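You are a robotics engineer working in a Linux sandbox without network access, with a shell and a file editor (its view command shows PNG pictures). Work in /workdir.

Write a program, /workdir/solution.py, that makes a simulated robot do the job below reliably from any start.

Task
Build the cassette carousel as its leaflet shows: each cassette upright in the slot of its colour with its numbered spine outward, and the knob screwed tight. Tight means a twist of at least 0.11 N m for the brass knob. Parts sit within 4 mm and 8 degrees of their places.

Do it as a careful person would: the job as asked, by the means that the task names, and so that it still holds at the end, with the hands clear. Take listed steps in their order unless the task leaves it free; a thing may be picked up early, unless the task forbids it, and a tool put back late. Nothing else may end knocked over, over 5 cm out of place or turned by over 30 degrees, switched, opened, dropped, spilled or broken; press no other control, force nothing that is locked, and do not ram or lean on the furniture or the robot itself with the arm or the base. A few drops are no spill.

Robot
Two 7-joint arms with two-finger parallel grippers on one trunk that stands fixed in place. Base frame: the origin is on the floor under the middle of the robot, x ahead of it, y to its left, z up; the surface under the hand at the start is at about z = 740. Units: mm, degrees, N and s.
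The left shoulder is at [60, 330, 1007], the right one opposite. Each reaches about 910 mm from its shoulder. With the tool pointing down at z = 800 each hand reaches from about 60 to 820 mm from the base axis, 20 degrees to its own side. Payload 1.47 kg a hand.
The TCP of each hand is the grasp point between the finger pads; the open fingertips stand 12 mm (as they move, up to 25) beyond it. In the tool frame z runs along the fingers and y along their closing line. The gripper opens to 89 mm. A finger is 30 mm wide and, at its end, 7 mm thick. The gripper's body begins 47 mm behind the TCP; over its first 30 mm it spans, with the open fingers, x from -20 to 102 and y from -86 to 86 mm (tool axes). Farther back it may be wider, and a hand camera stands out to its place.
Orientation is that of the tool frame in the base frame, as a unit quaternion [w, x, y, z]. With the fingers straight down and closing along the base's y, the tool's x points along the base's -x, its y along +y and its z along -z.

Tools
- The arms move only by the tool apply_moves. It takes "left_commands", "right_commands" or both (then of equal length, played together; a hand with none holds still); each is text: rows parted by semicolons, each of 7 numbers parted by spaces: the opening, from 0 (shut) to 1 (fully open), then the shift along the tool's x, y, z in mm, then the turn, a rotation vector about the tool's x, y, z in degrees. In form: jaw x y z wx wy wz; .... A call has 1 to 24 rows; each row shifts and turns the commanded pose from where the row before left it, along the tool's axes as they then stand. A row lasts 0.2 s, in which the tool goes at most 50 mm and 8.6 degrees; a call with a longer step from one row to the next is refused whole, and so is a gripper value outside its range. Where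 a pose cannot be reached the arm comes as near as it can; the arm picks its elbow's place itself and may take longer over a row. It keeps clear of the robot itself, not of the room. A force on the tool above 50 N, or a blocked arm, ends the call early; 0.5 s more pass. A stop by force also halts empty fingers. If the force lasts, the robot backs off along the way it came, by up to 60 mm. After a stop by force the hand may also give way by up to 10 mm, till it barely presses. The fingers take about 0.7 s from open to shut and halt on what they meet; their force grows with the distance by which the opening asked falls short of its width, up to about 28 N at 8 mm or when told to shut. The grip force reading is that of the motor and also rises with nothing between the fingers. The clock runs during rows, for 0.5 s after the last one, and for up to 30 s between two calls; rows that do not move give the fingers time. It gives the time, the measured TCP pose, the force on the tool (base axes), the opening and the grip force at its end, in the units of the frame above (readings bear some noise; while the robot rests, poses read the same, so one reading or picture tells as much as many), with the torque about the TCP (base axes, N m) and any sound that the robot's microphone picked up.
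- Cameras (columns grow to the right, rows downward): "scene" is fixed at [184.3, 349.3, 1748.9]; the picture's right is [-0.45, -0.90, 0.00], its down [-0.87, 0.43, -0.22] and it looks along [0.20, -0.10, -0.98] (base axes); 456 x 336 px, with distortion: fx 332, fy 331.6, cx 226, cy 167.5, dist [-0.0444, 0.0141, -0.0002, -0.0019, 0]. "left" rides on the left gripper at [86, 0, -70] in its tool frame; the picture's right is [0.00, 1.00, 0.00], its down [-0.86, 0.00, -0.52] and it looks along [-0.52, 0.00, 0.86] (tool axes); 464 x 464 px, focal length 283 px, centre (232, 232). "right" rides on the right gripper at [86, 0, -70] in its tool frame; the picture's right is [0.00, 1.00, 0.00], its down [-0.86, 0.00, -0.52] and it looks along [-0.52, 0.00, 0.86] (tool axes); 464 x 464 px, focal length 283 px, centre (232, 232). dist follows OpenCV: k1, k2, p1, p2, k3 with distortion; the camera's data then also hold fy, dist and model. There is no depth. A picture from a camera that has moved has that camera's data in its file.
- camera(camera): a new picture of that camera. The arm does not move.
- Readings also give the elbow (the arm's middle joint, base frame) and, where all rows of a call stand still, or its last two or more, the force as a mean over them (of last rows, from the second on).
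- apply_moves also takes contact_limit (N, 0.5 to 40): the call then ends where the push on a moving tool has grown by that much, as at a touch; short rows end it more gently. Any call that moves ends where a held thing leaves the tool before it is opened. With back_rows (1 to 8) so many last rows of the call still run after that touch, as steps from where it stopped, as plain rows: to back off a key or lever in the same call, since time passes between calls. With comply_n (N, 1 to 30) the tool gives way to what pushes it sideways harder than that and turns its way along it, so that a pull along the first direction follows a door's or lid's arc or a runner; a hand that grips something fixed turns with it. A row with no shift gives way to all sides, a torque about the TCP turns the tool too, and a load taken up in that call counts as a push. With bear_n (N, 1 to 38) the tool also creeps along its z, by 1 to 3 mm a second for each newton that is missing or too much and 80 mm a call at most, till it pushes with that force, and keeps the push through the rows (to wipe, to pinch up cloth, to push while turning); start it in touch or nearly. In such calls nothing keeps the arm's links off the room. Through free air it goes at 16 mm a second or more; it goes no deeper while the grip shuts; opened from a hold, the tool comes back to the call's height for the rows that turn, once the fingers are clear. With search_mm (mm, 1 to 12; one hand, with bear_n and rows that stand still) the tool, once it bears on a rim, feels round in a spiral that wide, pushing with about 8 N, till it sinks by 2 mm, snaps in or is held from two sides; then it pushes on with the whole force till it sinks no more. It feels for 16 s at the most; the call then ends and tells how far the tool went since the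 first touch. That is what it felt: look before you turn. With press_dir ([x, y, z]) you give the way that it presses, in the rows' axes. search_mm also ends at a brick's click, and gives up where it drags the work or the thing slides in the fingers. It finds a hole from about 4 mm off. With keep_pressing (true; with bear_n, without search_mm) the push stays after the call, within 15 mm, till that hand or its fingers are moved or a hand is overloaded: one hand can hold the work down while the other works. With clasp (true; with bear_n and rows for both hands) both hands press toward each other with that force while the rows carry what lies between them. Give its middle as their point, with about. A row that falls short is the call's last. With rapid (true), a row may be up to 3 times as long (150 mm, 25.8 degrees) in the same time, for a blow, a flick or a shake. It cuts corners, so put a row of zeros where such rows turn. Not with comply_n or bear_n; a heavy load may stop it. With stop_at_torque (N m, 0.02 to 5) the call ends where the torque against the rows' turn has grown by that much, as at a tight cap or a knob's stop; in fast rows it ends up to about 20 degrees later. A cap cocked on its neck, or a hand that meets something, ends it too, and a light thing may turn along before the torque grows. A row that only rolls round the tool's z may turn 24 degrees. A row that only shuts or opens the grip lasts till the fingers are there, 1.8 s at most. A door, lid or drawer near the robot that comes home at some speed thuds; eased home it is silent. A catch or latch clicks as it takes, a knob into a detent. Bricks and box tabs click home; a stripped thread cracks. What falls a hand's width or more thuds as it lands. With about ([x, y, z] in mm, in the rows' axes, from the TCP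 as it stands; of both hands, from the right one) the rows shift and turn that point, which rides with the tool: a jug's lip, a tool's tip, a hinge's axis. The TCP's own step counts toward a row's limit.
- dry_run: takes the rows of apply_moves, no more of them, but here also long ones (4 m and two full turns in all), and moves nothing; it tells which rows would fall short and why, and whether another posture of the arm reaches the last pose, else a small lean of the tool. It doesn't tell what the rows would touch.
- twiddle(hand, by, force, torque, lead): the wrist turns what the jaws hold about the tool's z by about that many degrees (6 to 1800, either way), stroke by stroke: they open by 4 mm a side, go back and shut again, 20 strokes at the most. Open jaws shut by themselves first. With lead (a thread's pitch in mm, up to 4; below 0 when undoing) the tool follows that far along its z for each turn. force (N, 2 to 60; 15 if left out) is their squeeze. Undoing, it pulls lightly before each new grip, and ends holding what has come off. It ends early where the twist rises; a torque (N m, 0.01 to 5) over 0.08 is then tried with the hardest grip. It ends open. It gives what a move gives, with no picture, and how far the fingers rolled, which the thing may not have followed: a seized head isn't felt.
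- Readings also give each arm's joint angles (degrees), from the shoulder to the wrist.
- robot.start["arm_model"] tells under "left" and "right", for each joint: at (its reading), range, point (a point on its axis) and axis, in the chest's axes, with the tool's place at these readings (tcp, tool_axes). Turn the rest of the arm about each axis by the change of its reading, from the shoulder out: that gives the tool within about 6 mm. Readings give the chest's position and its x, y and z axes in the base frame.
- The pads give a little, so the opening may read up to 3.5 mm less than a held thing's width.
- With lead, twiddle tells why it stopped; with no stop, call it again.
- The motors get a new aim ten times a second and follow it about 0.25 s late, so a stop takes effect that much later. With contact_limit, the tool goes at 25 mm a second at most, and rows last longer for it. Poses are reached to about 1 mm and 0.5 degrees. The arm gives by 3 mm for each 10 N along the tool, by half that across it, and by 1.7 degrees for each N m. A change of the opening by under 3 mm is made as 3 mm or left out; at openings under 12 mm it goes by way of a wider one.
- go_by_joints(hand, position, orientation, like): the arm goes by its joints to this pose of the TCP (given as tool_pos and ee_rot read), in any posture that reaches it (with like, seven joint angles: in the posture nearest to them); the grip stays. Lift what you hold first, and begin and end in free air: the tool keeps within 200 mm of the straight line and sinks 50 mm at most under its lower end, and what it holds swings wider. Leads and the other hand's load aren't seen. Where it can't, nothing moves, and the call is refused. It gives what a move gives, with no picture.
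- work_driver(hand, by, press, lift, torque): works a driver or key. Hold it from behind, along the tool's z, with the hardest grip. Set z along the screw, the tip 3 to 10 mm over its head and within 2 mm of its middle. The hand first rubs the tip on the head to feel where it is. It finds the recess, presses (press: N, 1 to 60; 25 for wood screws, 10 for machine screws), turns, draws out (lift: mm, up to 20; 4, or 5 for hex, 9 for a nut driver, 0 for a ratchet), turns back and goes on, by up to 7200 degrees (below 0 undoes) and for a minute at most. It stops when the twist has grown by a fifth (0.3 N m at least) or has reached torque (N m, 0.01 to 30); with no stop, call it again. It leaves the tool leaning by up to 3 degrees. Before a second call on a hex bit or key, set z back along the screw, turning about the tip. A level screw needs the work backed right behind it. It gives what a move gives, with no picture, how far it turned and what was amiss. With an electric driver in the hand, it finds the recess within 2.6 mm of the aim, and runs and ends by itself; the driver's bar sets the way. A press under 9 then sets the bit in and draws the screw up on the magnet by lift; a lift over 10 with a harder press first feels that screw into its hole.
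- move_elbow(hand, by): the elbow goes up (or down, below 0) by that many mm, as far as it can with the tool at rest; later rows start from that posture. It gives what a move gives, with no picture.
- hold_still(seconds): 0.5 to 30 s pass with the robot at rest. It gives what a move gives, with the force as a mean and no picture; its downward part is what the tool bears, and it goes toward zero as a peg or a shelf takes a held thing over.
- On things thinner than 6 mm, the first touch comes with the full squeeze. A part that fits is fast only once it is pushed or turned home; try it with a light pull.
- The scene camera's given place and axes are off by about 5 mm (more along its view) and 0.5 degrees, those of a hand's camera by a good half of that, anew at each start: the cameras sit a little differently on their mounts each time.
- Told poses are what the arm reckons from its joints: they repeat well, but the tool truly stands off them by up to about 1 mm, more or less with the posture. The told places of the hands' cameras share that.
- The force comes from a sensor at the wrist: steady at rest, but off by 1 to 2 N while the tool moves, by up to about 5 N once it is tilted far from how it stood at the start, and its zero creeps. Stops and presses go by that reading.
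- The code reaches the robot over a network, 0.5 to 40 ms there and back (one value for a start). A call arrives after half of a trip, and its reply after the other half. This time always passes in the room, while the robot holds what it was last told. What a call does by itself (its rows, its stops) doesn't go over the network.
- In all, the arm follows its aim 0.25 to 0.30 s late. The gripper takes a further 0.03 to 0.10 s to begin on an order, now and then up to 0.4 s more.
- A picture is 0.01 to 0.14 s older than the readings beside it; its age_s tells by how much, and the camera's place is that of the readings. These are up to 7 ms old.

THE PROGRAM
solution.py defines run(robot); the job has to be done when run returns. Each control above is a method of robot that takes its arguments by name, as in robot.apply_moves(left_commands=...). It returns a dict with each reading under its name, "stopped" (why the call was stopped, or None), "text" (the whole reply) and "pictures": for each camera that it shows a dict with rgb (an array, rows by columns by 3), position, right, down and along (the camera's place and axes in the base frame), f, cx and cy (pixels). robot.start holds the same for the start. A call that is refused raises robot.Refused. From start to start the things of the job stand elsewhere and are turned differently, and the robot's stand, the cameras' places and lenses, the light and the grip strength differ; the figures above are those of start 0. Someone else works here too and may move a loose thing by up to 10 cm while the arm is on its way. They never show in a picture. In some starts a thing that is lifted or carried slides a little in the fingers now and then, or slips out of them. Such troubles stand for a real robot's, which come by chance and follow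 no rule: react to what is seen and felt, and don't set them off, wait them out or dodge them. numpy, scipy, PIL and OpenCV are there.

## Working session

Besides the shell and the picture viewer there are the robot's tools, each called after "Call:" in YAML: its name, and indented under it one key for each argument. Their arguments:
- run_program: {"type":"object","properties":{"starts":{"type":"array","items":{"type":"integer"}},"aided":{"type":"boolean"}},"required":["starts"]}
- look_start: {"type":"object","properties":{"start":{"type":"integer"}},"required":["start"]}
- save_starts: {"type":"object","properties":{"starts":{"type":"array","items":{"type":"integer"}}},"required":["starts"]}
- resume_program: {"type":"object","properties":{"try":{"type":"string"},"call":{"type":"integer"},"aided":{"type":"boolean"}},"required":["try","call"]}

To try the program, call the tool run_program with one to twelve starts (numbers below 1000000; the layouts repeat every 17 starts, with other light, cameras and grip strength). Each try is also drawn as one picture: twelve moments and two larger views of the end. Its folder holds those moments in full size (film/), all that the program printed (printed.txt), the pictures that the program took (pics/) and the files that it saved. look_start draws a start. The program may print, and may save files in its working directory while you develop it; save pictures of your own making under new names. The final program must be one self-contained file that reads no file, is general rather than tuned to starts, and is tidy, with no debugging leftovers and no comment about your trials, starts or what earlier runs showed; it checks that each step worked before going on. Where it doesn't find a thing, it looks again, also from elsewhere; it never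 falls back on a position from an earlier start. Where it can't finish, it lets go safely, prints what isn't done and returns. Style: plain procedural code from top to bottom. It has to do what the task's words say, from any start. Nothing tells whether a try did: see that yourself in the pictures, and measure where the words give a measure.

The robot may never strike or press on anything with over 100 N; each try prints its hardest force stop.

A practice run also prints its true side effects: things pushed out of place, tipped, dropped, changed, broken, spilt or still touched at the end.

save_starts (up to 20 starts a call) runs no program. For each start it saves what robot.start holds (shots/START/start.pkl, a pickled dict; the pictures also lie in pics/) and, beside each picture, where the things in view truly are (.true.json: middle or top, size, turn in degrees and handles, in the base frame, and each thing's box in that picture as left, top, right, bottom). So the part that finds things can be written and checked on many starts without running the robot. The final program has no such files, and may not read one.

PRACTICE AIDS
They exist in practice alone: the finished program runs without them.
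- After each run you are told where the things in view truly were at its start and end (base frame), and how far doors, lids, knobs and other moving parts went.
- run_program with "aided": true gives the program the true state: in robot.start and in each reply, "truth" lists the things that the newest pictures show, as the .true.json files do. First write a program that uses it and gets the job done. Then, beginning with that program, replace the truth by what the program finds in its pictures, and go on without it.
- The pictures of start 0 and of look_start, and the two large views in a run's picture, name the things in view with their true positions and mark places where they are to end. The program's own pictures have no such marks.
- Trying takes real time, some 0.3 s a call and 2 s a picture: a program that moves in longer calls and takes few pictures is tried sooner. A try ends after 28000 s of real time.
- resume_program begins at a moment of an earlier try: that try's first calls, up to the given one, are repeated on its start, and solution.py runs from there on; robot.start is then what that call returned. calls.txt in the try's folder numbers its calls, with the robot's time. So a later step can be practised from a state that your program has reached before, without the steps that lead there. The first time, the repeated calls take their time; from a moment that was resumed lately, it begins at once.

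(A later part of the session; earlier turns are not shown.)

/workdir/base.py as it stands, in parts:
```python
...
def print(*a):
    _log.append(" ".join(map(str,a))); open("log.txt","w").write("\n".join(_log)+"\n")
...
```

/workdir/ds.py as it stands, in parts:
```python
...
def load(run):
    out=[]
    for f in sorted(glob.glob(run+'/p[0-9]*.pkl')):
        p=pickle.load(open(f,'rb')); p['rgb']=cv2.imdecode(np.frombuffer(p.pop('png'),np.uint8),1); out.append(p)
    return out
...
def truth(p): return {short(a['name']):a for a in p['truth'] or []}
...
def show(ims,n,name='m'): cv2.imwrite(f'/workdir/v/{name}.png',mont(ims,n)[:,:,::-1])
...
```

```bash
cd /workdir; ls; cat mk.sh; for f in src/a_head.py src/b_arm.py; do echo "=== $f"; cat $f; done
```

```text
__pycache__
ba.py
base.py
crop.py
data
ds.py
e1.py
e10.py
e11.py
e12.py
e2.py
e3.py
e4.py
e5.py
e6.py
e7.py
e8.py
e9.py
lay.pkl
lay.py
lens.pkl
m1.py
m2.py
mk.sh
mont.py
ov1.py
ov2.py
pics
pr.sh
runs
s7.pkl
shots
sift.py
solution.py
src
start0
t_ik.py
v
#!/bin/bash
cd /workdir/src; cat [a-z]_*.py "$@" > ../solution.py; python3 -m py_compile ../solution.py
=== src/a_head.py
"""Build the cassette carousel as its leaflet shows.

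Order: bearing, platter and column onto the foot's spindle, the eight cassettes
into their slots, then the crown, and the knob screwed tight.

Units are mm, degrees and N, in the base frame. A thing's pose is a 4x4 matrix
with its origin in the middle of its underside. A hand's stance is
[x, y, z, heading, tilt]: the heading is the way its camera side faces, and the
tilt leans the fingers that way, so that they always close along a level line.
"""
from types import SimpleNamespace

import cv2
import numpy as np
from scipy.optimize import least_squares, linear_sum_assignment
from scipy.spatial import ConvexHull
from scipy.spatial.transform import Rotation

TABLE = 740.0
FULL_GAP = 89.0
UP = np.array([0.0, 0.0, 1.0])


class Trouble(Exception):
    """A step did not work; the message says what was seen or felt."""


# ---------------------------------------------------------------- geometry

def unit(v):
    return v / np.maximum(np.linalg.norm(v, axis=-1, keepdims=True), 1e-9)


def wrap(angle):
    return (angle + 180.0) % 360.0 - 180.0


def azimuth(v):
    v = np.asarray(v)
    return np.degrees(np.arctan2(v[..., 1], v[..., 0]))


def level(angle):
    """The level unit vector with this azimuth."""
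    a = np.radians(angle)
    return np.stack([np.cos(a), np.sin(a), np.zeros_like(a)], -1)


def pose_at(position, yaw=0.0, pitch=0.0, roll=0.0):
    pose = np.eye(4)
    pose[:3, :3] = Rotation.from_euler("ZYX", [yaw, pitch, roll], degrees=True).as_matrix()
    pose[:3, 3] = position
    return pose


def placed(pose, points):
    return np.asarray(points) @ pose[:3, :3].T + pose[:3, 3]


def tool_axes(heading, tilt):
    """The tool's axes as matrix columns, for one stance or many."""
    ahead, lean = level(heading), np.radians(tilt)[..., None]
    x = ahead * np.cos(lean) + UP * np.sin(lean)
    z = ahead * np.sin(lean) - UP * np.cos(lean)
    return np.stack([x, np.cross(z, x), z], -1)


def tool_pose(stance):
    pose = np.eye(4)
    pose[:3, :3] = tool_axes(stance[3], stance[4])
    pose[:3, 3] = stance[:3]
    return pose


def raised(stance, by):
    return stance + np.array([0, 0, by, 0, 0])


def stances_with(point, at, headings, tilts):
    """All stances of these headings and tilts that bring a point of the tool to a place."""
    heading, tilt = (g.ravel() for g in np.meshgrid(np.asarray(headings, float), np.asarray(tilts, float)))
    return np.column_stack([at - tool_axes(heading, tilt) @ np.asarray(point, float), heading, tilt])


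def in_steps(stances, step, turn=8.0):
    """The way through these stances, cut into short steps; the first stance is left out."""
    out = []
    for a, b in zip(stances[:-1], stances[1:]):
        d = b - a
        count = int(np.ceil(max(np.linalg.norm(d[:3]) / step, np.hypot(d[3], d[4]) / turn, 1)))
        out += [a + d * k / count for k in range(1, count + 1)]
    return np.array(out)

=== src/b_arm.py

# ---------------------------------------------------------------- the arms

def arm_of(start, hand):
    """One arm's joint axes and tool in the base frame, at the joint angles of the start."""
    model = start["arm_model"][hand]
    chest, chest_axes = np.array(start["chest position"]), np.array(start["chest axes"])
    points = chest + np.array(model["point"]) @ chest_axes
    axes = unit(np.array(model["axis"]) @ chest_axes)
    tool = (np.array(model["tool_axes"]) @ chest_axes).T
    return SimpleNamespace(
        points=points, axes=axes, at=np.array(model["at"]), limits=np.array(model["range"]),
        tcp=chest + np.array(model["tcp"]) @ chest_axes, tool=tool, shoulder=points[0],
        outboard=np.sign(points[0, 1]), gap=start[hand + "_finger_gap"], lens=np.zeros(6))


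def bearing_from(arm, points):
    return azimuth(np.asarray(points)[..., :2] - arm.shoulder[:2])


def links(arm, joints):
    """Joint points, joint axes and the tool for each row of joint angles."""
    turn, shift = np.tile(np.eye(3), (len(joints), 1, 1)), np.zeros((len(joints), 3))
    points, axes = [], []
    for k in range(7):
        points.append(turn @ arm.points[k] + shift)
        axes.append(turn @ arm.axes[k])
        turn = Rotation.from_rotvec(axes[k] * (joints[:, k, None] - arm.at[k]), degrees=True).as_matrix() @ turn
        shift = points[k] - turn @ arm.points[k]
    return SimpleNamespace(points=np.stack(points, 1), axes=np.stack(axes, 1),
                           tcp=turn @ arm.tcp + shift, tool=turn @ arm.tool)


def postures(arm, stances, seed=None):
    """Joint angles for each stance, with the elbow up and no farther out than the shoulder.

    Also gives the room that is left, in degrees, to the joints' ends and to the
    stretched elbow and wrist; it is below zero where the stance can't be had.
    """
    wanted = tool_axes(stances[:, 3], stances[:, 4])
    outward = bearing_from(arm, stances)
    if seed is None:
        seed = np.tile([0.0, 5, 0, 105, 0, 70, 0], (len(stances), 1))
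        seed[:, 0] = -arm.outboard * outward
        seed[:, 6] = arm.outboard * wrap(stances[:, 3] - outward)
    joints = np.array(seed, float)
    for _ in range(30):
        now = links(arm, joints)
        moves = np.cross(now.axes, now.tcp[:, None] - now.points) * np.pi / 180
        turn = Rotation.from_matrix(wanted @ now.tool.transpose(0, 2, 1)).as_rotvec(degrees=True)
        miss = np.hstack([stances[:, :3] - now.tcp, 4 * turn])
        elbow_out = np.maximum((now.points[:, 3, 1] - arm.shoulder[1]) * arm.outboard + 15, 0)
        elbow_moves = np.cross(now.axes, now.points[:, 3:4] - now.points)[..., 1] * np.pi / 180 * arm.outboard
        elbow_moves *= (np.arange(7) < 3) * (elbow_out > 0)[:, None]
        wishes = np.stack([0.03 * elbow_moves, np.broadcast_to(0.02 * np.eye(7)[2], joints.shape)], -1)
        slope = np.concatenate([moves, 4 * now.axes, wishes], -1)
        error = np.column_stack([miss, -0.03 * elbow_out, -0.02 * joints[:, 2]])
        damping = 1e-3 + 0.05 * np.linalg.norm(miss, axis=1)
        normal = slope @ slope.transpose(0, 2, 1) + damping[:, None, None] * np.eye(7)
        step = np.linalg.solve(normal, slope @ error[..., None])[..., 0]
        joints += step / np.maximum(np.abs(step).max(1, keepdims=True) / 15, 1)
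    room = np.min([*(joints - arm.limits[:, 0]).T - 8, *(arm.limits[:, 1] - joints).T - 8,
                   joints[:, 3] - 42, np.abs(joints[:, 5]) - 12], axis=0)
    return joints, np.where(np.linalg.norm(miss, axis=1) < 2, room, -100)


def reading(job, hand, what):
    return np.array(job.reply[f"{hand}_{what}"], float)


def measured_pose(job, hand):
    w, x, y, z = reading(job, hand, "ee_rot")
    pose = np.eye(4)
    pose[:3, :3] = Rotation.from_quat([x, y, z, w]).as_matrix()
    pose[:3, 3] = reading(job, hand, "tool_pos")
    return pose


def stance_now(job, hand):
    arm, pose = job.arms[hand], measured_pose(job, hand)
    heading = azimuth(pose[:3, 1]) + 90
    tilt = np.degrees(np.arctan2(pose[2, 0], -pose[2, 2]))
    stance = np.array([*pose[:3, 3], heading, tilt])
    wound = bearing_from(arm, stance) + arm.outboard * reading(job, hand, "joint angles")[6]
    stance[3] = wound + wrap(heading - wound)
    return stance


def send(job, hand, rows, **options):
    """Play rows of shifts and turns; gives the reason why they stopped early, or None."""
    jaw = job.arms[hand].gap / FULL_GAP
    for first in range(0, len(rows), 24):
        text = "; ".join(" ".join(f"{v:.3f}" for v in (jaw, *row)) for row in rows[first:first + 24])
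        job.reply = job.robot.apply_moves(**{hand + "_commands": text}, **options)
        if job.reply["stopped"]:
            return job.reply["stopped"]
    return None


def follow(job, hand, stances, step=40.0, **options):
    """Go through the stances in straight lines, from where the hand is measured to be."""
    rows, last = [], measured_pose(job, hand)
    for stance in in_steps([stance_now(job, hand), *stances], step, turn=7.5):
        pose = tool_pose(stance)
        change = np.linalg.inv(last) @ pose
        turn = Rotation.from_matrix(change[:3, :3]).as_rotvec(degrees=True)
        parts = int(np.ceil(max(np.linalg.norm(turn), 1e-6) / 8.4))
        rows += [[*change[:3, 3] / parts, *turn / parts]] * parts
        last = pose
    return send(job, hand, rows, **options)


def swing_to(job, hand, stance, joints):
    x, y, z, w = Rotation.from_matrix(tool_axes(stance[3], stance[4])).as_quat()
    job.reply = job.robot.go_by_joints(hand=hand, position=[float(v) for v in stance[:3]],
                                       orientation=[float(v) for v in (w, x, y, z)],
                                       like=[float(v) for v in joints])
    return job.reply["stopped"]


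def set_gap(job, hand, gap):
    job.arms[hand].gap = min(gap, FULL_GAP)
    send(job, hand, [[0] * 6])
    return float(reading(job, hand, "finger_gap"))


def fingertip(gap):
    """How far the fingertips stand beyond the TCP at this opening."""
    return np.interp(gap, [0, 18, 40, 54, 67, 89], [25.0, 25.3, 24.2, 22.5, 19.6, 12.3])
```

```bash
cd /workdir; for f in src/c_shapes.py src/d_vision.py src/dev_log.py src/dev_survey.py ds.py; do echo "=== $f"; cat $f; done
```

```text
=== src/c_shapes.py

# ---------------------------------------------------------------- shapes of the parts

def convex(corners):
    """A convex piece: its bounding planes, and points along its edges with the two faces at each."""
    hull = ConvexHull(corners)
    normals, rows = hull.equations[:, :3], []
    for face, (vertices, neighbours) in enumerate(zip(hull.simplices, hull.neighbors)):
        for k, other in enumerate(neighbours):
            if other > face and normals[face] @ normals[other] < 0.99999:
                a, b = hull.points[np.delete(vertices, k)]
                count = int(np.ceil(np.linalg.norm(b - a) / 4))
                rows += [[a + (b - a) * (i + 0.5) / count, (b - a) / count, normals[face], normals[other]]
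                         for i in range(count)]
    return SimpleNamespace(planes=np.unique(hull.equations.round(5), axis=0), edges=np.array(rows),
                           corners=hull.points)


def lathe(*profile):
    """A round piece from (radius, height) pairs."""
    sides = 24 if max(r for r, _ in profile) < 8 else 48
    ring = level(np.arange(sides) * 360 / sides) * (1 + (np.pi / sides) ** 2 / 3)
    return convex(np.vstack([ring * r + UP * z for r, z in profile]))


def block(xs, ys, zs, yaw=0.0):
    return convex(placed(pose_at([0, 0, 0], yaw), [[x, y, z] for x in xs for y in ys for z in zs]))


def shape(*pieces):
    corners = np.vstack([p.corners for p in pieces])
    return SimpleNamespace(pieces=pieces, edges=np.vstack([p.edges for p in pieces]), corners=corners,
                           height=corners[:, 2].max(), radius=np.linalg.norm(corners[:, :2], axis=1).max())


def bore(height):
    return lathe((5.4, -0.05), (5.4, height + 0.05))


SLOTS = ["red", "orange", "yellow", "green", "teal", "blue", "purple", "pink"]    # anticlockwise
HUES = [357, 27, 49, 130, 182, 222, 270, 330]
CASSETTE = shape(block((-34.5, 34.5), (-8.5, 8.5), (0, 109)))                      # the spine faces +x
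CASSETTE_TOP = shape(block((-34.5, 34.5), (-8.5, 8.5), (108.9, 109)))
SHAPES = {
    "foot": shape(lathe((66, 0), (66, 9), (63, 12.5), (12, 20.5)),
                  lathe((5, 15), (5, 170)), lathe((4, 165), (4, 181), (3, 182))),
    "bearing": shape(lathe((20, 0), (20, 11)), bore(11)),
    "platter": shape(lathe((105, 0), (105, 4)), lathe((20.5, 1), (20.5, 46)), bore(46),
                     *[block((48, 103.5), (-11.5, 11.5), (3, 20), 45 * k) for k in range(8)]),
    "column": shape(lathe((13.5, 0), (13.5, 72)), bore(72)),
    "crown": shape(lathe((40, 0), (40, 5.5)), lathe((19.5, 1), (19.5, 20)), bore(20)),
    "knob": shape(lathe((10.5, 0), (11, 16)), lathe((14, 14), (16, 17), (16, 25), (13, 29), (5, 31))),
    **{colour: CASSETTE for colour in SLOTS}}

=== src/d_vision.py

# ---------------------------------------------------------------- pictures

def corrected(view, lens):
    """The camera's true axes (as rows) and place, given how it sits off its told mount."""
    axes = Rotation.from_rotvec(lens[3:], degrees=True).as_matrix().T @ view.told_axes
    return axes, view.told_position + lens[:3] @ view.told_axes


def project(view, points):
    seen = (points - view.position.astype(points.dtype)) @ view.axes.T.astype(points.dtype)
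    return seen[..., :2] * (view.focal / np.maximum(seen[..., 2:], 1)) + view.centre.astype(points.dtype)


def sample(image, pixels):
    flat = pixels.reshape(-1, pixels.shape[-2], 2).astype(np.float32)
    values = [cv2.remap(image, flat[k:k + 30000], None, cv2.INTER_LINEAR) for k in range(0, len(flat), 30000)]
    return np.concatenate(values).reshape(*pixels.shape[:-1], -1)


def clear_of_fingers(view, tool, gap):
    """A mask of the pixels that the hand's own fingers and body leave free."""
    mask = np.ones(view.rgb.shape[:2], np.uint8)
    tip, inner = fingertip(gap), gap / 2
    parts = [[(x, y, -44) for x in (-30, 24) for y in (-55, 55)] + [(x, y, -68) for x in (-30, 24) for y in (-55, 55)]]
    for side in (-1, 1):
        parts.append([(x, side * (inner + y), tip + z) for x in (-16, 16)
                      for y, z in ((-0.5, 1), (8, 1), (13, -14), (13, -42), (-0.5, -42))])
        parts.append([(x, side * (inner + y), z) for x in (-14, 14)
                      for y, z in ((0, tip - 38), (16, tip - 36), (44, -50), (44, -64), (-inner + 4, -56))])
    for corners in parts:
        pixels = project(view, placed(tool, np.array(corners, float)))
        cv2.fillConvexPoly(mask, cv2.convexHull(pixels.round().astype(np.int32)), 0)
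    return cv2.erode(mask, np.ones((5, 5), np.uint8), borderValue=0).astype(np.float32)


def make_view(picture, lens, tool, gap):
    """A picture with its camera, and maps of its edges' directions that don't depend on the light."""
    view = SimpleNamespace(
        told_axes=np.array([picture["right"], picture["down"], picture["along"]]),
        told_position=np.array(picture["position"]), focal=float(picture["f"]),
        centre=np.array([picture["cx"] - 0.5, picture["cy"] - 0.5]), tool=tool,
        rgb=cv2.GaussianBlur(picture["rgb"].astype(np.float32), (0, 0), 0.7))
    view.axes, view.position = corrected(view, lens)
    free = clear_of_fingers(view, tool, gap)
    slope = (cv2.Scharr(view.rgb, -1, 1, 0) + 1j * cv2.Scharr(view.rgb, -1, 0, 1)) / 32
    doubled = np.sum(slope ** 2, -1)
    energy = np.abs(doubled).astype(np.float32)
    floor = (1.5 + 0.02 * view.rgb.mean(-1)) ** 2
    around = cv2.GaussianBlur(energy, (0, 0), 3.0) + floor
    doubled = doubled / np.sqrt((energy + floor) * around) * free
    view.sharp = np.dstack([doubled.real, doubled.imag, free]).astype(np.float32)
    view.soft = cv2.GaussianBlur(view.sharp, (0, 0), 1.6) * np.float32([1.6, 1.6, 1])
    return view


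def look(job, hand):
    send(job, hand, [[0] * 6])
    picture = job.robot.camera(camera=hand)["pictures"][hand]
    return make_view(picture, job.arms[hand].lens, measured_pose(job, hand),
                     float(reading(job, hand, "finger_gap")))


def hidden(points, eye, pieces):
    """Which points have one of these pieces between them and the eye."""
    out = np.zeros(len(points), bool)
    for piece in pieces:
        depth = points @ piece.planes[:, :3].T + piece.planes[:, 3] + 0.02
        rate = (eye - points) @ piece.planes[:, :3].T
        crossing = -depth / np.where(np.abs(rate) < 1e-9, 1e-9, rate)
        enters = np.where(rate < 0, crossing, 0).max(1)
        leaves = np.where(rate >= 0, crossing, 1).min(1)
        out |= np.maximum(enters, 0) < leaves
    return out


def outline(model, pose, view, blockers=()):
    """The model's visible edge points, each with its doubled direction in the picture and its weight."""
    eye = placed(np.linalg.inv(pose), view.position)
    points, tangents, first, second = model.edges.transpose(1, 0, 2)
    facing = [np.sum(normals * (eye - points), -1) > 0 for normals in (first, second)]
    rim = facing[0] != facing[1]
    keep = np.flatnonzero(rim | (facing[0] & (np.sum(first * second, -1) < 0.3)))
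    keep = keep[~hidden(points[keep], eye, model.pieces)]
    for other, other_pose in blockers:
        back = np.linalg.inv(other_pose)
        keep = keep[~hidden(placed(back @ pose, points[keep]), placed(back, view.position), other.pieces)]
    world = placed(pose, points[keep])
    run = project(view, placed(pose, points[keep] + tangents[keep])) - project(view, world)
    normal = run[:, 1] - 1j * run[:, 0]
    weight = np.minimum(np.abs(normal), 12) * np.where(rim[keep], 1.0, 0.5)
    doubled = np.exp(2j * np.angle(normal)) * weight
    return world.astype(np.float32), np.column_stack([doubled.real, doubled.imag, weight]).astype(np.float32)


def match(view, edge_map, points, weights):
    """For each set of outline points: the edge evidence found, and the length of outline in view."""
    if not len(weights):
        return np.zeros((2, len(points)))
    found = np.einsum("knc,nc->ck", sample(edge_map, project(view, points)), weights)
    return np.array([found[0] + found[1], found[2]])


def in_view(view, point, margin=40):
    pixel = project(view, np.asarray(point, float))
    return bool(np.all(pixel > -margin) and np.all(pixel < np.array(view.rgb.shape[1::-1]) + margin))


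def scan(model, views, spots, poses):
    """Try the model, lying as in each of the poses, at every spot; gives the fits, spots by poses."""
    sums = np.zeros((2, len(spots), len(poses)))
    tiles = np.unique(spots[:, :2] // 60, axis=0, return_inverse=True)[1].ravel()
    for tile in range(tiles.max() + 1):
        members = np.flatnonzero(tiles == tile)
        middle = spots[members].mean(0)
        shifts = (spots[members] - middle)[:, None].astype(np.float32)
        for view in views:
            if in_view(view, middle):
                for k, pose in enumerate(poses):
                    points, weights = outline(model, pose_at(middle) @ pose, view)
                    stride = len(points) // 70 + 1
                    sums[:, members, k] += match(view, view.soft, points[::stride] + shifts, weights[::stride] * stride)
    return sums[0] / (sums[1] + 60)


def refine(model, pose, views, spread, axes=np.eye(3), blockers=()):
    """The best pose near this one, and its fit. The spread is how far to shift along and turn about the axes."""
    random = np.random.default_rng(0)
    spread = np.array(spread, float)
    pivot = placed(pose, [0, 0, model.height / 2])

    def moved(change):
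        out = np.eye(4)
        out[:3, :3] = Rotation.from_rotvec(axes @ change[3:], degrees=True).as_matrix()
        out[:3, 3] = pivot - out[:3, :3] @ pivot + axes @ change[:3]
        return out @ pose

    mean, scatter = np.zeros(6), np.diag(spread)
    for turn in range(12):
        if turn % 4 == 0:
            base, lines = mean, [outline(model, moved(mean), view, blockers) for view in views]
        changes = mean + random.standard_normal((160, 6)) @ scatter
        shift, spin = (np.float32((changes - base)[:, k:k + 3] @ axes.T)[:, None] for k in (0, 3))
        sums = sum(match(view, view.soft if turn < 3 else view.sharp,
                         points + shift + np.cross(np.radians(spin), points - np.float32(pivot + axes @ base[:3])), weights)
                   for view, (points, weights) in zip(views, lines))
        fits = sums[0] / (sums[1] + 30)
        best = np.argsort(0.01 * np.sum((changes / np.maximum(spread, 1e-9)) ** 2, 1) - fits)[:20]
        scatter = 1.1 * np.linalg.qr((changes[best] - (changes[best].mean(0) + mean) / 2) / np.sqrt(20), "r")
        mean = changes[best].mean(0)
    return moved(mean), float(fits[best].mean())

=== src/dev_log.py


import builtins, pickle, json, time, re
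_log = []
def log(*a):
    _log.append(" ".join(str(np.round(v, 1)) if isinstance(v, (np.ndarray, float)) else str(v) for v in a))
    open("log.txt", "a").write(_log[-1] + "\n")
_n = [0]
def keep(job, hand, reply, tag=''):
    p = dict(reply['pictures'][hand]); rgb = p.pop('rgb')
    p['png'] = cv2.imencode('.png', rgb)[1].tobytes(); p['tag'] = tag; p['cam'] = hand
    p['read'] = {k: v for k, v in job.reply.items() if k not in ('pictures', 'text', 'truth', 'arm_model')}
    t = reply.get('truth'); p['truth'] = t['things'] if isinstance(t, dict) else t
    pickle.dump(p, open('p%03d.pkl' % _n[0], 'wb')); _n[0] += 1
=== src/dev_survey.py
CAM = np.array([86, 0, -70.]); LOOK = np.array([-.5162, 0, .8565])
def run(robot):
    job = SimpleNamespace(robot=robot, reply=robot.start, arms={h: arm_of(robot.start, h) for h in ('left', 'right')})
    A = job.arms['left']; R = job.arms['right']
    s = stance_now(job, 'right'); g = np.array([440, -400, 1100, 0, 0.]); g[3] = s[3] + bearing_from(R, g) - bearing_from(R, s)
    follow(job, 'right', [raised(s, 1100 - s[2]), g])
    truth = {}
    def shot(tag):
        r = robot.camera(camera='left'); keep(job, 'left', r, tag)
        t = r['truth']; t = t['things'] if isinstance(t, dict) else t
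        for a in t: truth[a['name'].replace('carousel ', '').replace('brass ', '').split()[0]] = np.array(a['centre'], float)
    def go(s, tag):
        now = stance_now(job, 'left'); top = max(now[2], s[2], 1020)
        if top - now[2] > 30: follow(job, 'left', [raised(now, top - now[2])])
        q, room = postures(A, raised(s, top - s[2])[None]); t0 = job.reply['time']
        try: st = swing_to(job, 'left', raised(s, top - s[2]), q[0])
        except robot.Refused as e: log('REFUSED', e); return
        n = stance_now(job, 'left'); J = reading(job, 'left', 'joint angles')
        log(tag, s, 'err', n - raised(s, top - s[2]), 'J', J.astype(int), 'dJ', (J - q[0]).astype(int), 'room', room, 'elb', reading(job, 'left', 'elbow').astype(int), job.reply['time'] - t0, (st or '')[:90])
        if top - s[2] > 1:
            st = follow(job, 'left', [s]); log('    down', reading(job, 'left', 'joint angles').astype(int), reading(job, 'left', 'elbow').astype(int), (st or '')[:90])
        shot(tag)
    for x, y, rel, tilt in [(400, 380, 110, 25), (660, 380, 25, 31), (680, 130, 0, 31), (640, -110, -20, 31), (400, -90, -100, 25), (380, 140, -30, 20)]:
        at = np.array([x, y, TABLE]); go(stances_with(CAM + 400 * LOOK, at, [bearing_from(A, at) + rel], [tilt])[0], 'survey')
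    f = truth['foot']; d = f - A.shoulder; d[2] = 0; spot = A.shoulder + d * min(1, 610 / np.linalg.norm(d)); spot[2] = 1000
    for rel in (-125, 0, 125): go(np.array([*spot, bearing_from(A, spot) + rel, 0]), 'spin')
    for name, z in (('foot', 975), ('bearing', 850), ('column', 895), ('crown', 850), ('knob', 855), ('platter', 880), ('green', 925), ('yellow', 925)):
        at = np.array([*truth[name][:2], z])
        head = [0] if name in ('green', 'yellow') else [bearing_from(A, at)]
        c = stances_with([0, 0, 0], at, head, [0, 10, 20, 30, 40]); ok = np.minimum(postures(A, c)[1], postures(A, raised(c, 1020 - z))[1]) > 0
        if ok.any(): go(c[np.argmax(ok)], name)
    s = stance_now(job, 'left'); follow(job, 'left', [raised(s, 1020 - s[2])])
=== ds.py
import pickle,glob,cv2,numpy as np
def load(run):
    out=[]
    for f in sorted(glob.glob(run+'/p[0-9]*.pkl')):
        p=pickle.load(open(f,'rb')); p['rgb']=cv2.imdecode(np.frombuffer(p.pop('png'),np.uint8),1); out.append(p)
    return out
def short(n): return n.replace('carousel ','').replace('brass ','').split()[0]
def truth(p): return {short(a['name']):a for a in p['truth'] or []}
def mont(ims,n):
    h=max(i.shape[0] for i in ims);w=max(i.shape[1] for i in ims)
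    o=np.zeros((h*((len(ims)+n-1)//n),w*n,3),np.uint8)
    for k,i in enumerate(ims): o[k//n*h:k//n*h+i.shape[0],k%n*w:k%n*w+i.shape[1]]=i
    return o
def show(ims,n,name='m'): cv2.imwrite(f'/workdir/v/{name}.png',mont(ims,n)[:,:,::-1])
def proj(p,X):
    d=np.asarray(X,float)-p['position']; z=d@p['along']; return np.stack([p['cx']+p['f']*(d@p['right'])/z,p['cy']+p['f']*(d@p['down'])/z],-1)-.5
import solution as S
def mkview(p,lens=np.zeros(6)):
    r=p['read']; h=p['cam']; w,x,y,z=r[h+'_ee_rot']; T=np.eye(4); T[:3,:3]=S.Rotation.from_quat([x,y,z,w]).as_matrix(); T[:3,3]=r[h+'_tool_pos']
    v=S.make_view(p,lens,T,r[h+'_finger_gap']); v.p=p; v.tag=p['tag']; return v
def tpose(a):
    n=short(a['name']); yaw=a['yaw']-90
    return S.pose_at([a['centre'][0],a['centre'][1],a['foot_top_z'][0]],yaw)
def draw(v,items,z=2,base=None,blockers=()):
    im=cv2.resize(v.p['rgb'] if base is None else base,None,fx=z,fy=z,interpolation=cv2.INTER_CUBIC)
    for m,pose in items:
        pts,w=S.outline(m,pose,v,blockers)
        for u in (S.project(v,pts)+.5)*z-.5:
            if abs(u).max()<5000: cv2.circle(im,(int(round(u[0]*16)),int(round(u[1]*16))),14,(0,255,0),-1,cv2.LINE_AA,4)
    return im
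```

```bash
cd /workdir; cat > t1.py <<'E'
from ds import *
P=load('runs/022_start7')
for i,p in enumerate(P): print(i,p['tag'],np.round(p['position']),list(truth(p)))
show([cv2.resize(p['rgb'],None,fx=.8,fy=.8) for p in P],5)
for a in P[2]['truth']: print(a)
E
python3 t1.py; ls runs; cat lay.py
```

```text
0 survey [ 380.  417. 1139.] ['foot', 'bearing', 'platter', 'red', 'orange', 'yellow', 'green', 'teal', 'blue', 'purple', 'pink', 'column', 'crown', 'knob', 'paper']
1 survey [ 660.  380. 1141.] ['foot', 'bearing', 'platter', 'red', 'orange', 'yellow', 'green', 'teal', 'blue', 'purple', 'pink', 'column', 'crown', 'knob', 'paper']
2 survey [ 680.  128. 1141.] ['foot', 'bearing', 'platter', 'red', 'orange', 'yellow', 'green', 'teal', 'blue', 'purple', 'pink', 'column', 'crown', 'knob', 'leaflet', 'paper']
3 survey [ 639. -111. 1141.] ['foot', 'bearing', 'platter', 'red', 'orange', 'yellow', 'green', 'teal', 'blue', 'purple', 'pink', 'column', 'crown', 'knob', 'paper']
4 survey [ 363. -109. 1139.] ['foot', 'bearing', 'platter', 'red', 'orange', 'yellow', 'green', 'teal', 'blue', 'purple', 'pink', 'column', 'crown', 'knob', 'paper']
5 survey [ 417.   71. 1134.] ['foot', 'bearing', 'platter', 'red', 'orange', 'yellow', 'green', 'teal', 'blue', 'purple', 'pink', 'column', 'crown', 'knob', 'paper']
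6 spin [ 407.   69. 1071.] ['foot', 'bearing', 'platter', 'red', 'orange', 'yellow', 'green', 'teal', 'blue', 'purple', 'pink', 'column', 'crown', 'knob', 'paper']
7 spin [ 561.   68. 1071.] ['foot', 'bearing', 'platter', 'red', 'orange', 'yellow', 'green', 'teal', 'blue', 'purple', 'pink', 'column', 'crown', 'knob', 'paper']
8 spin [ 475.  194. 1071.] ['foot', 'bearing', 'platter', 'red', 'orange', 'yellow', 'green', 'teal', 'blue', 'purple', 'pink', 'column', 'crown', 'knob', 'paper']
9 foot [ 562.   68. 1047.] ['foot', 'bearing', 'platter', 'red', 'orange', 'yellow', 'green', 'teal', 'blue', 'purple', 'pink', 'column', 'crown', 'knob', 'leaflet', 'paper']
10 column [302. 124. 967.] ['foot', 'bearing', 'platter', 'red', 'orange', 'yellow', 'green', 'teal', 'blue', 'purple', 'pink', 'column', 'crown', 'knob', 'paper']
11 crown [ 322. -155.  920.] ['foot', 'bearing', 'platter', 'red', 'orange', 'yellow', 'green', 'teal', 'blue', 'purple', 'pink', 'column', 'crown', 'knob', 'paper']
12 knob [400. 170. 926.] ['foot', 'bearing', 'platter', 'red', 'orange', 'yellow', 'green', 'teal', 'blue', 'purple', 'pink', 'column', 'crown', 'knob', 'paper']
13 platter [ 534. -182.  952.] ['foot', 'bearing', 'platter', 'red', 'orange', 'yellow', 'green', 'teal', 'blue', 'purple', 'pink', 'column', 'crown', 'knob', 'paper']
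14 green [484. 393. 997.] ['foot', 'bearing', 'platter', 'red', 'orange', 'yellow', 'green', 'teal', 'blue', 'purple', 'pink', 'column', 'crown', 'knob', 'paper']
15 yellow [589. 254. 998.] ['foot', 'bearing', 'platter', 'red', 'orange', 'yellow', 'green', 'teal', 'blue', 'purple', 'pink', 'column', 'crown', 'knob', 'leaflet', 'paper']
{'name': 'carousel foot', 'centre': [485.0, 109.0, 831.0], 'size': [132.0, 132.0, 182.0], 'yaw': -112.0, 'tilt': 0, 'foot_top_z': [740.0, 922.0]}
{'name': 'brass bearing', 'centre': [280.0, 338.0, 745.0], 'size': [42.0, 40.0, 11.0], 'yaw': -163.0, 'tilt': 0, 'foot_top_z': [740.0, 751.0]}
{'name': 'carousel platter', 'centre': [476.0, -118.0, 763.0], 'size': [216.0, 209.0, 46.0], 'yaw': -84.0, 'tilt': 0, 'foot_top_z': [740.0, 786.0]}
{'name': 'red cassette case', 'centre': [502.0, 348.0, 798.0], 'size': [17.0, 69.0, 109.0], 'yaw': -90.0, 'tilt': 0, 'foot_top_z': [744.0, 853.0]}
{'name': 'orange cassette case', 'centre': [398.0, 302.0, 798.0], 'size': [17.0, 69.0, 109.0], 'yaw': -90.0, 'tilt': 0, 'foot_top_z': [744.0, 853.0]}
{'name': 'yellow cassette case', 'centre': [502.0, 256.0, 798.0], 'size': [17.0, 69.0, 109.0], 'yaw': -90.0, 'tilt': 0, 'foot_top_z': [744.0, 853.0]}
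{'name': 'green cassette case', 'centre': [398.0, 394.0, 798.0], 'size': [17.0, 69.0, 109.0], 'yaw': -90.0, 'tilt': 0, 'foot_top_z': [744.0, 853.0]}
{'name': 'teal cassette case', 'centre': [398.0, 256.0, 798.0], 'size': [17.0, 69.0, 109.0], 'yaw': -90.0, 'tilt': 0, 'foot_top_z': [744.0, 853.0]}
{'name': 'blue cassette case', 'centre': [502.0, 302.0, 798.0], 'size': [17.0, 69.0, 109.0], 'yaw': -90.0, 'tilt': 0, 'foot_top_z': [744.0, 853.0]}
{'name': 'purple cassette case', 'centre': [398.0, 348.0, 798.0], 'size': [17.0, 69.0, 109.0], 'yaw': -90.0, 'tilt': 0, 'foot_top_z': [744.0, 853.0]}
{'name': 'pink cassette case', 'centre': [502.0, 394.0, 798.0], 'size': [17.0, 69.0, 109.0], 'yaw': -90.0, 'tilt': 0, 'foot_top_z': [744.0, 853.0]}
{'name': 'carousel column', 'centre': [237.0, 180.0, 776.0], 'size': [28.0, 27.0, 72.0], 'yaw': -180.0, 'tilt': 0, 'foot_top_z': [740.0, 812.0]}
{'name': 'carousel crown', 'centre': [282.0, -79.0, 750.0], 'size': [84.0, 80.0, 20.0], 'yaw': -36.0, 'tilt': 0, 'foot_top_z': [740.0, 760.0]}
{'name': 'brass knob', 'centre': [322.0, 208.0, 755.0], 'size': [32.0, 32.0, 31.0], 'yaw': -115.0, 'tilt': 0, 'foot_top_z': [740.0, 771.0]}
{'name': 'carousel leaflet', 'centre': [740.0, 123.0, 873.0], 'size': [420.0, 193.0, 265.0], 'yaw': -88.0, 'tilt': 0, 'foot_top_z': [740.0, 1005.0]}
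{'name': 'paper panel', 'centre': [423.0, -350.0, 811.0], 'size': [98.0, 5.0, 134.0], 'yaw': -90.0, 'tilt': 2, 'foot_top_z': [744.0, 878.0]}
002_start1
003_start7
004_start7
005_start8
006_start7
007_start24
007_start7
008_start24
009_start24
010_start24
011_start24
012_start24
013_start24
014_start24
015_start24
016_start0
016_start24
017_start24
018_start24
019_start24
020_start24
021_start0
021_start8
022_start7
022_start8
import json,glob,pickle,numpy as np
L={}
for s in range(17):
    d={}
    for f in glob.glob(f'shots/{s}/pics/*.true.json'):
        for t in json.load(open(f))['things']:
            n=t['name']
            if n in d and n.startswith(('paper','lantern')): n=n+str(t['centre'])
            d[n]=t
    L[s]=d
pickle.dump(L,open('lay.pkl','wb'))
for s,d in L.items():
    st=pickle.load(open(f'shots/{s}/start.pkl','rb'))
    def g(n):
        k=[k for k in d if n in k]
        return '%4d,%4d'%tuple(d[k[0]]['centre'][:2]) if k else '    ?    '
    def y(n):
        k=[k for k in d if n in k]
        return '%4d'%d[k[0]]['yaw'] if k else '   ?'
    print('%2d'%s,'foot',g('foot'),'plat',g('platter'),y('platter'),'bear',g('bearing'),'col',g('column'),'crown',g('crown'),'knob',g('knob'),'teal',g('teal'),'pink',g('pink'),'leaf',g('leaflet'),y('leaflet'),'L',np.round(st['left_tool_pos']).astype(int),'R',np.round(st['right_tool_pos']).astype(int), st['chest position'])
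```

View /workdir/v/m.png

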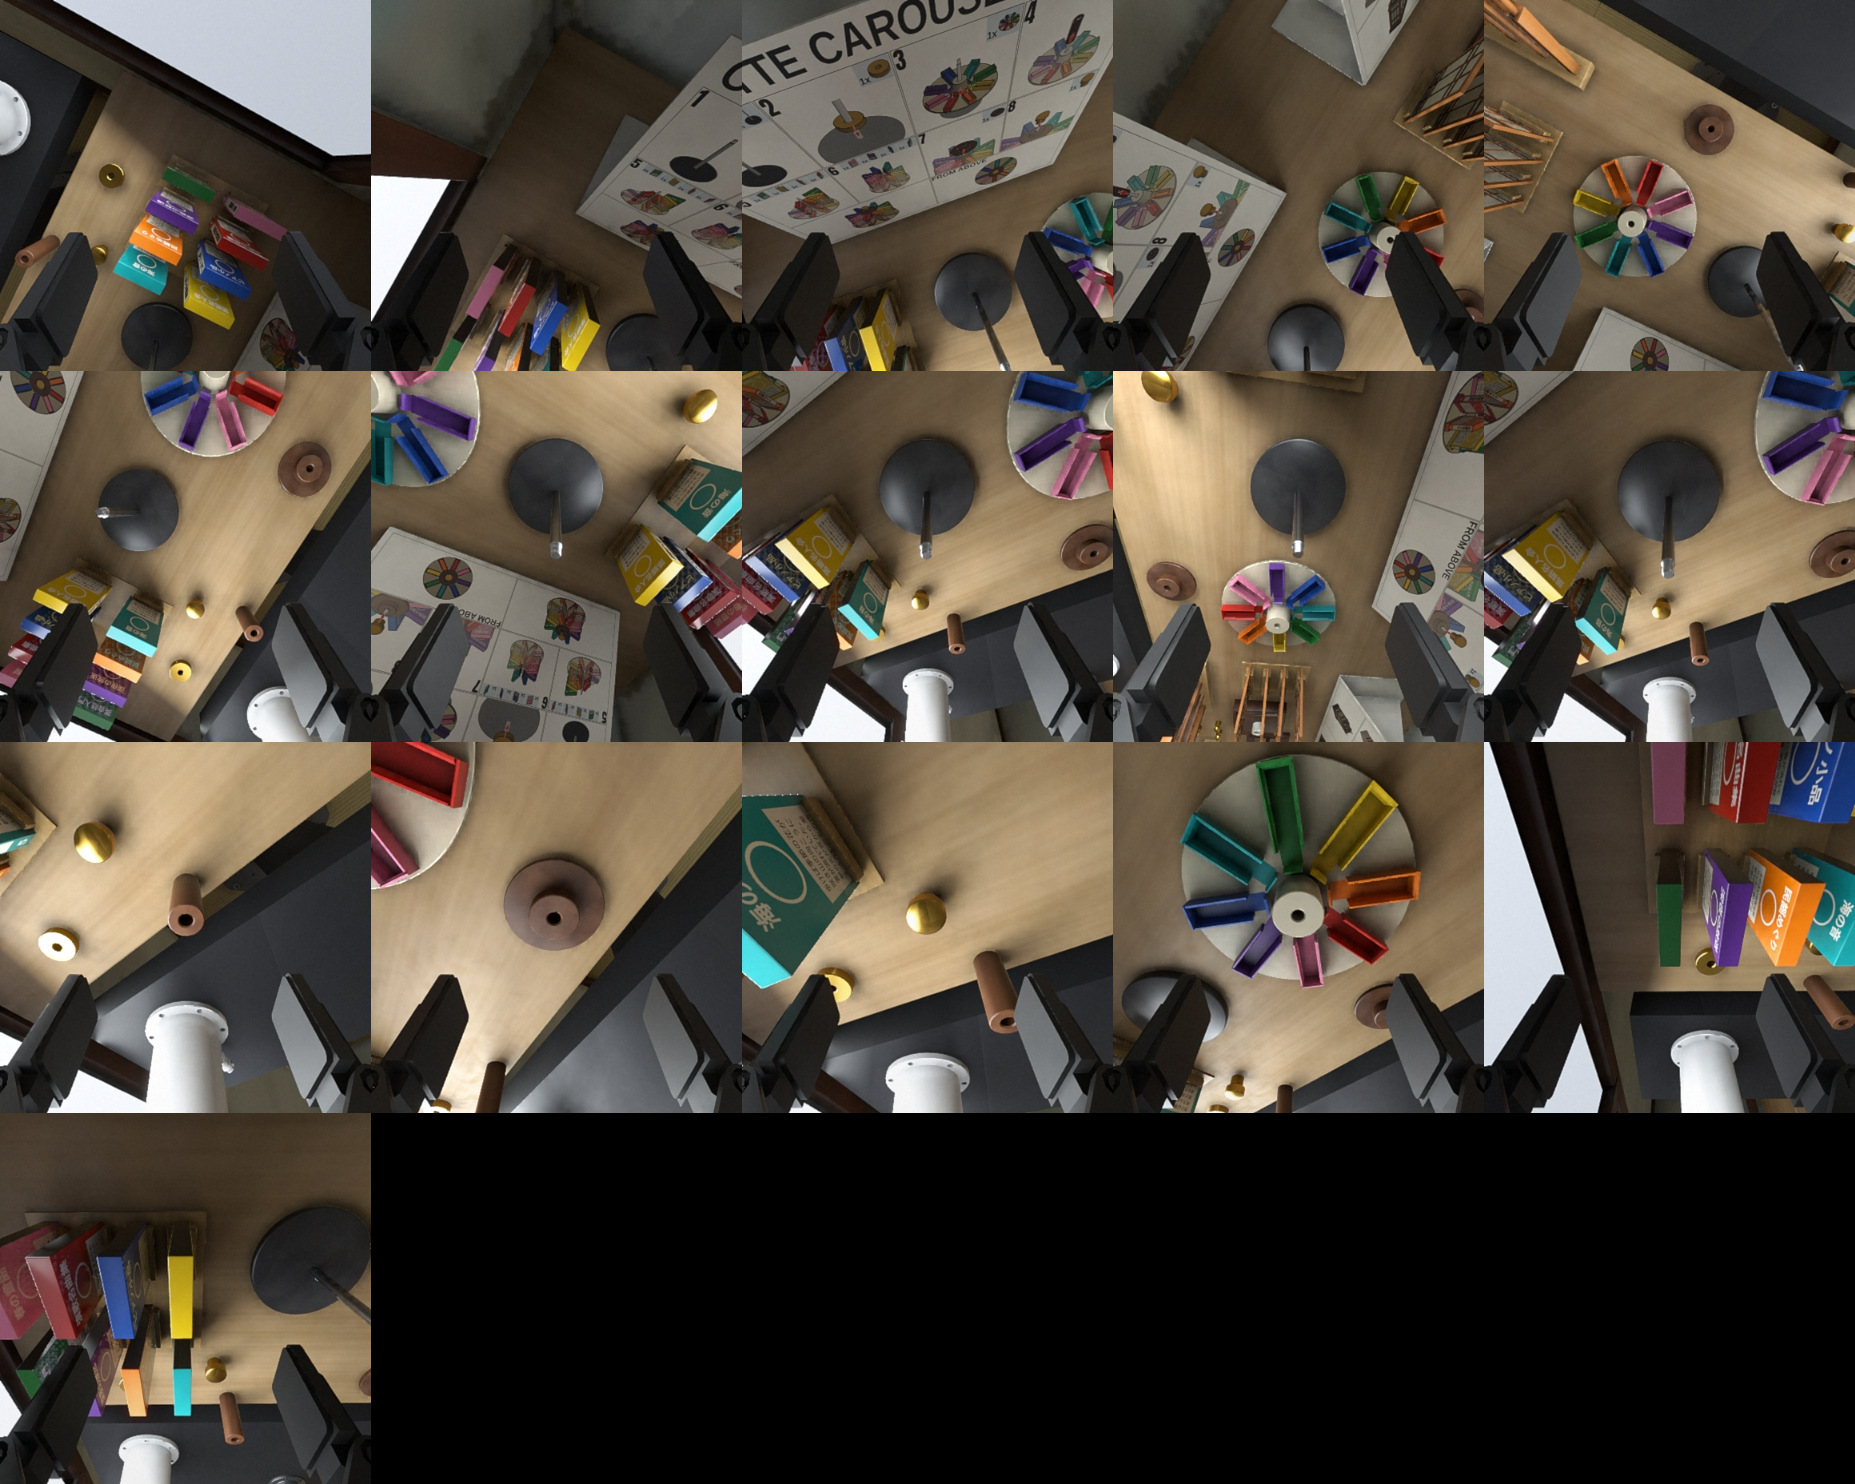

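View /workdir/start0/pics/000_scene.png

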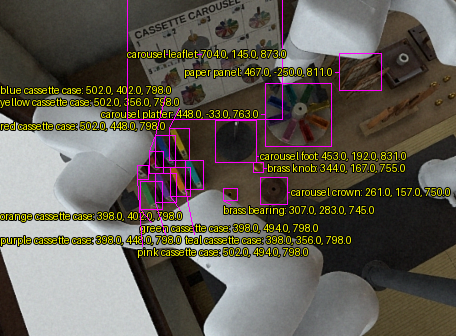

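```bash
cd /workdir; cat > t1.py <<'E'
from ds import *
P=load('runs/022_start7')
c=lambda p,x0,y0,x1,y1,z: cv2.resize(p['rgb'][y0:y1,x0:x1],None,fx=z,fy=z,interpolation=cv2.INTER_CUBIC)
show([c(P[13],70,5,400,325,3.2),c(P[11],0,0,320,280,3.2)],2)
print(pickle.load(open('lens.pkl','rb')))
E
python3 t1.py; python3 - <<'E'
import pickle
L=pickle.load(open('/workdir/lay.pkl','rb'))
print({tuple(d['carousel foot']['foot_top_z']) for d in L.values() if 'carousel foot' in d})
E
```

```text
{'runs/021_start0': array([ 0.73708122, -1.76069211,  0.98208538,  0.05695032, -0.31917566,
       -0.56544972]), 'runs/021_start8': array([ 0.49553234, -0.82523389,  4.03928142, -0.12437091,  0.02324742,
        0.14840048]), 'runs/022_start7': array([-1.22931255, -0.23284495,  5.14354749,  0.37392859,  0.07324949,
        0.2207687 ]), 'runs/022_start8': array([ 2.08497752e-03, -4.30954307e-02,  4.48043548e+00,  3.07542625e-02,
        1.18955317e-01,  1.32802660e-01])}
{(740.0, 922.0)}
```

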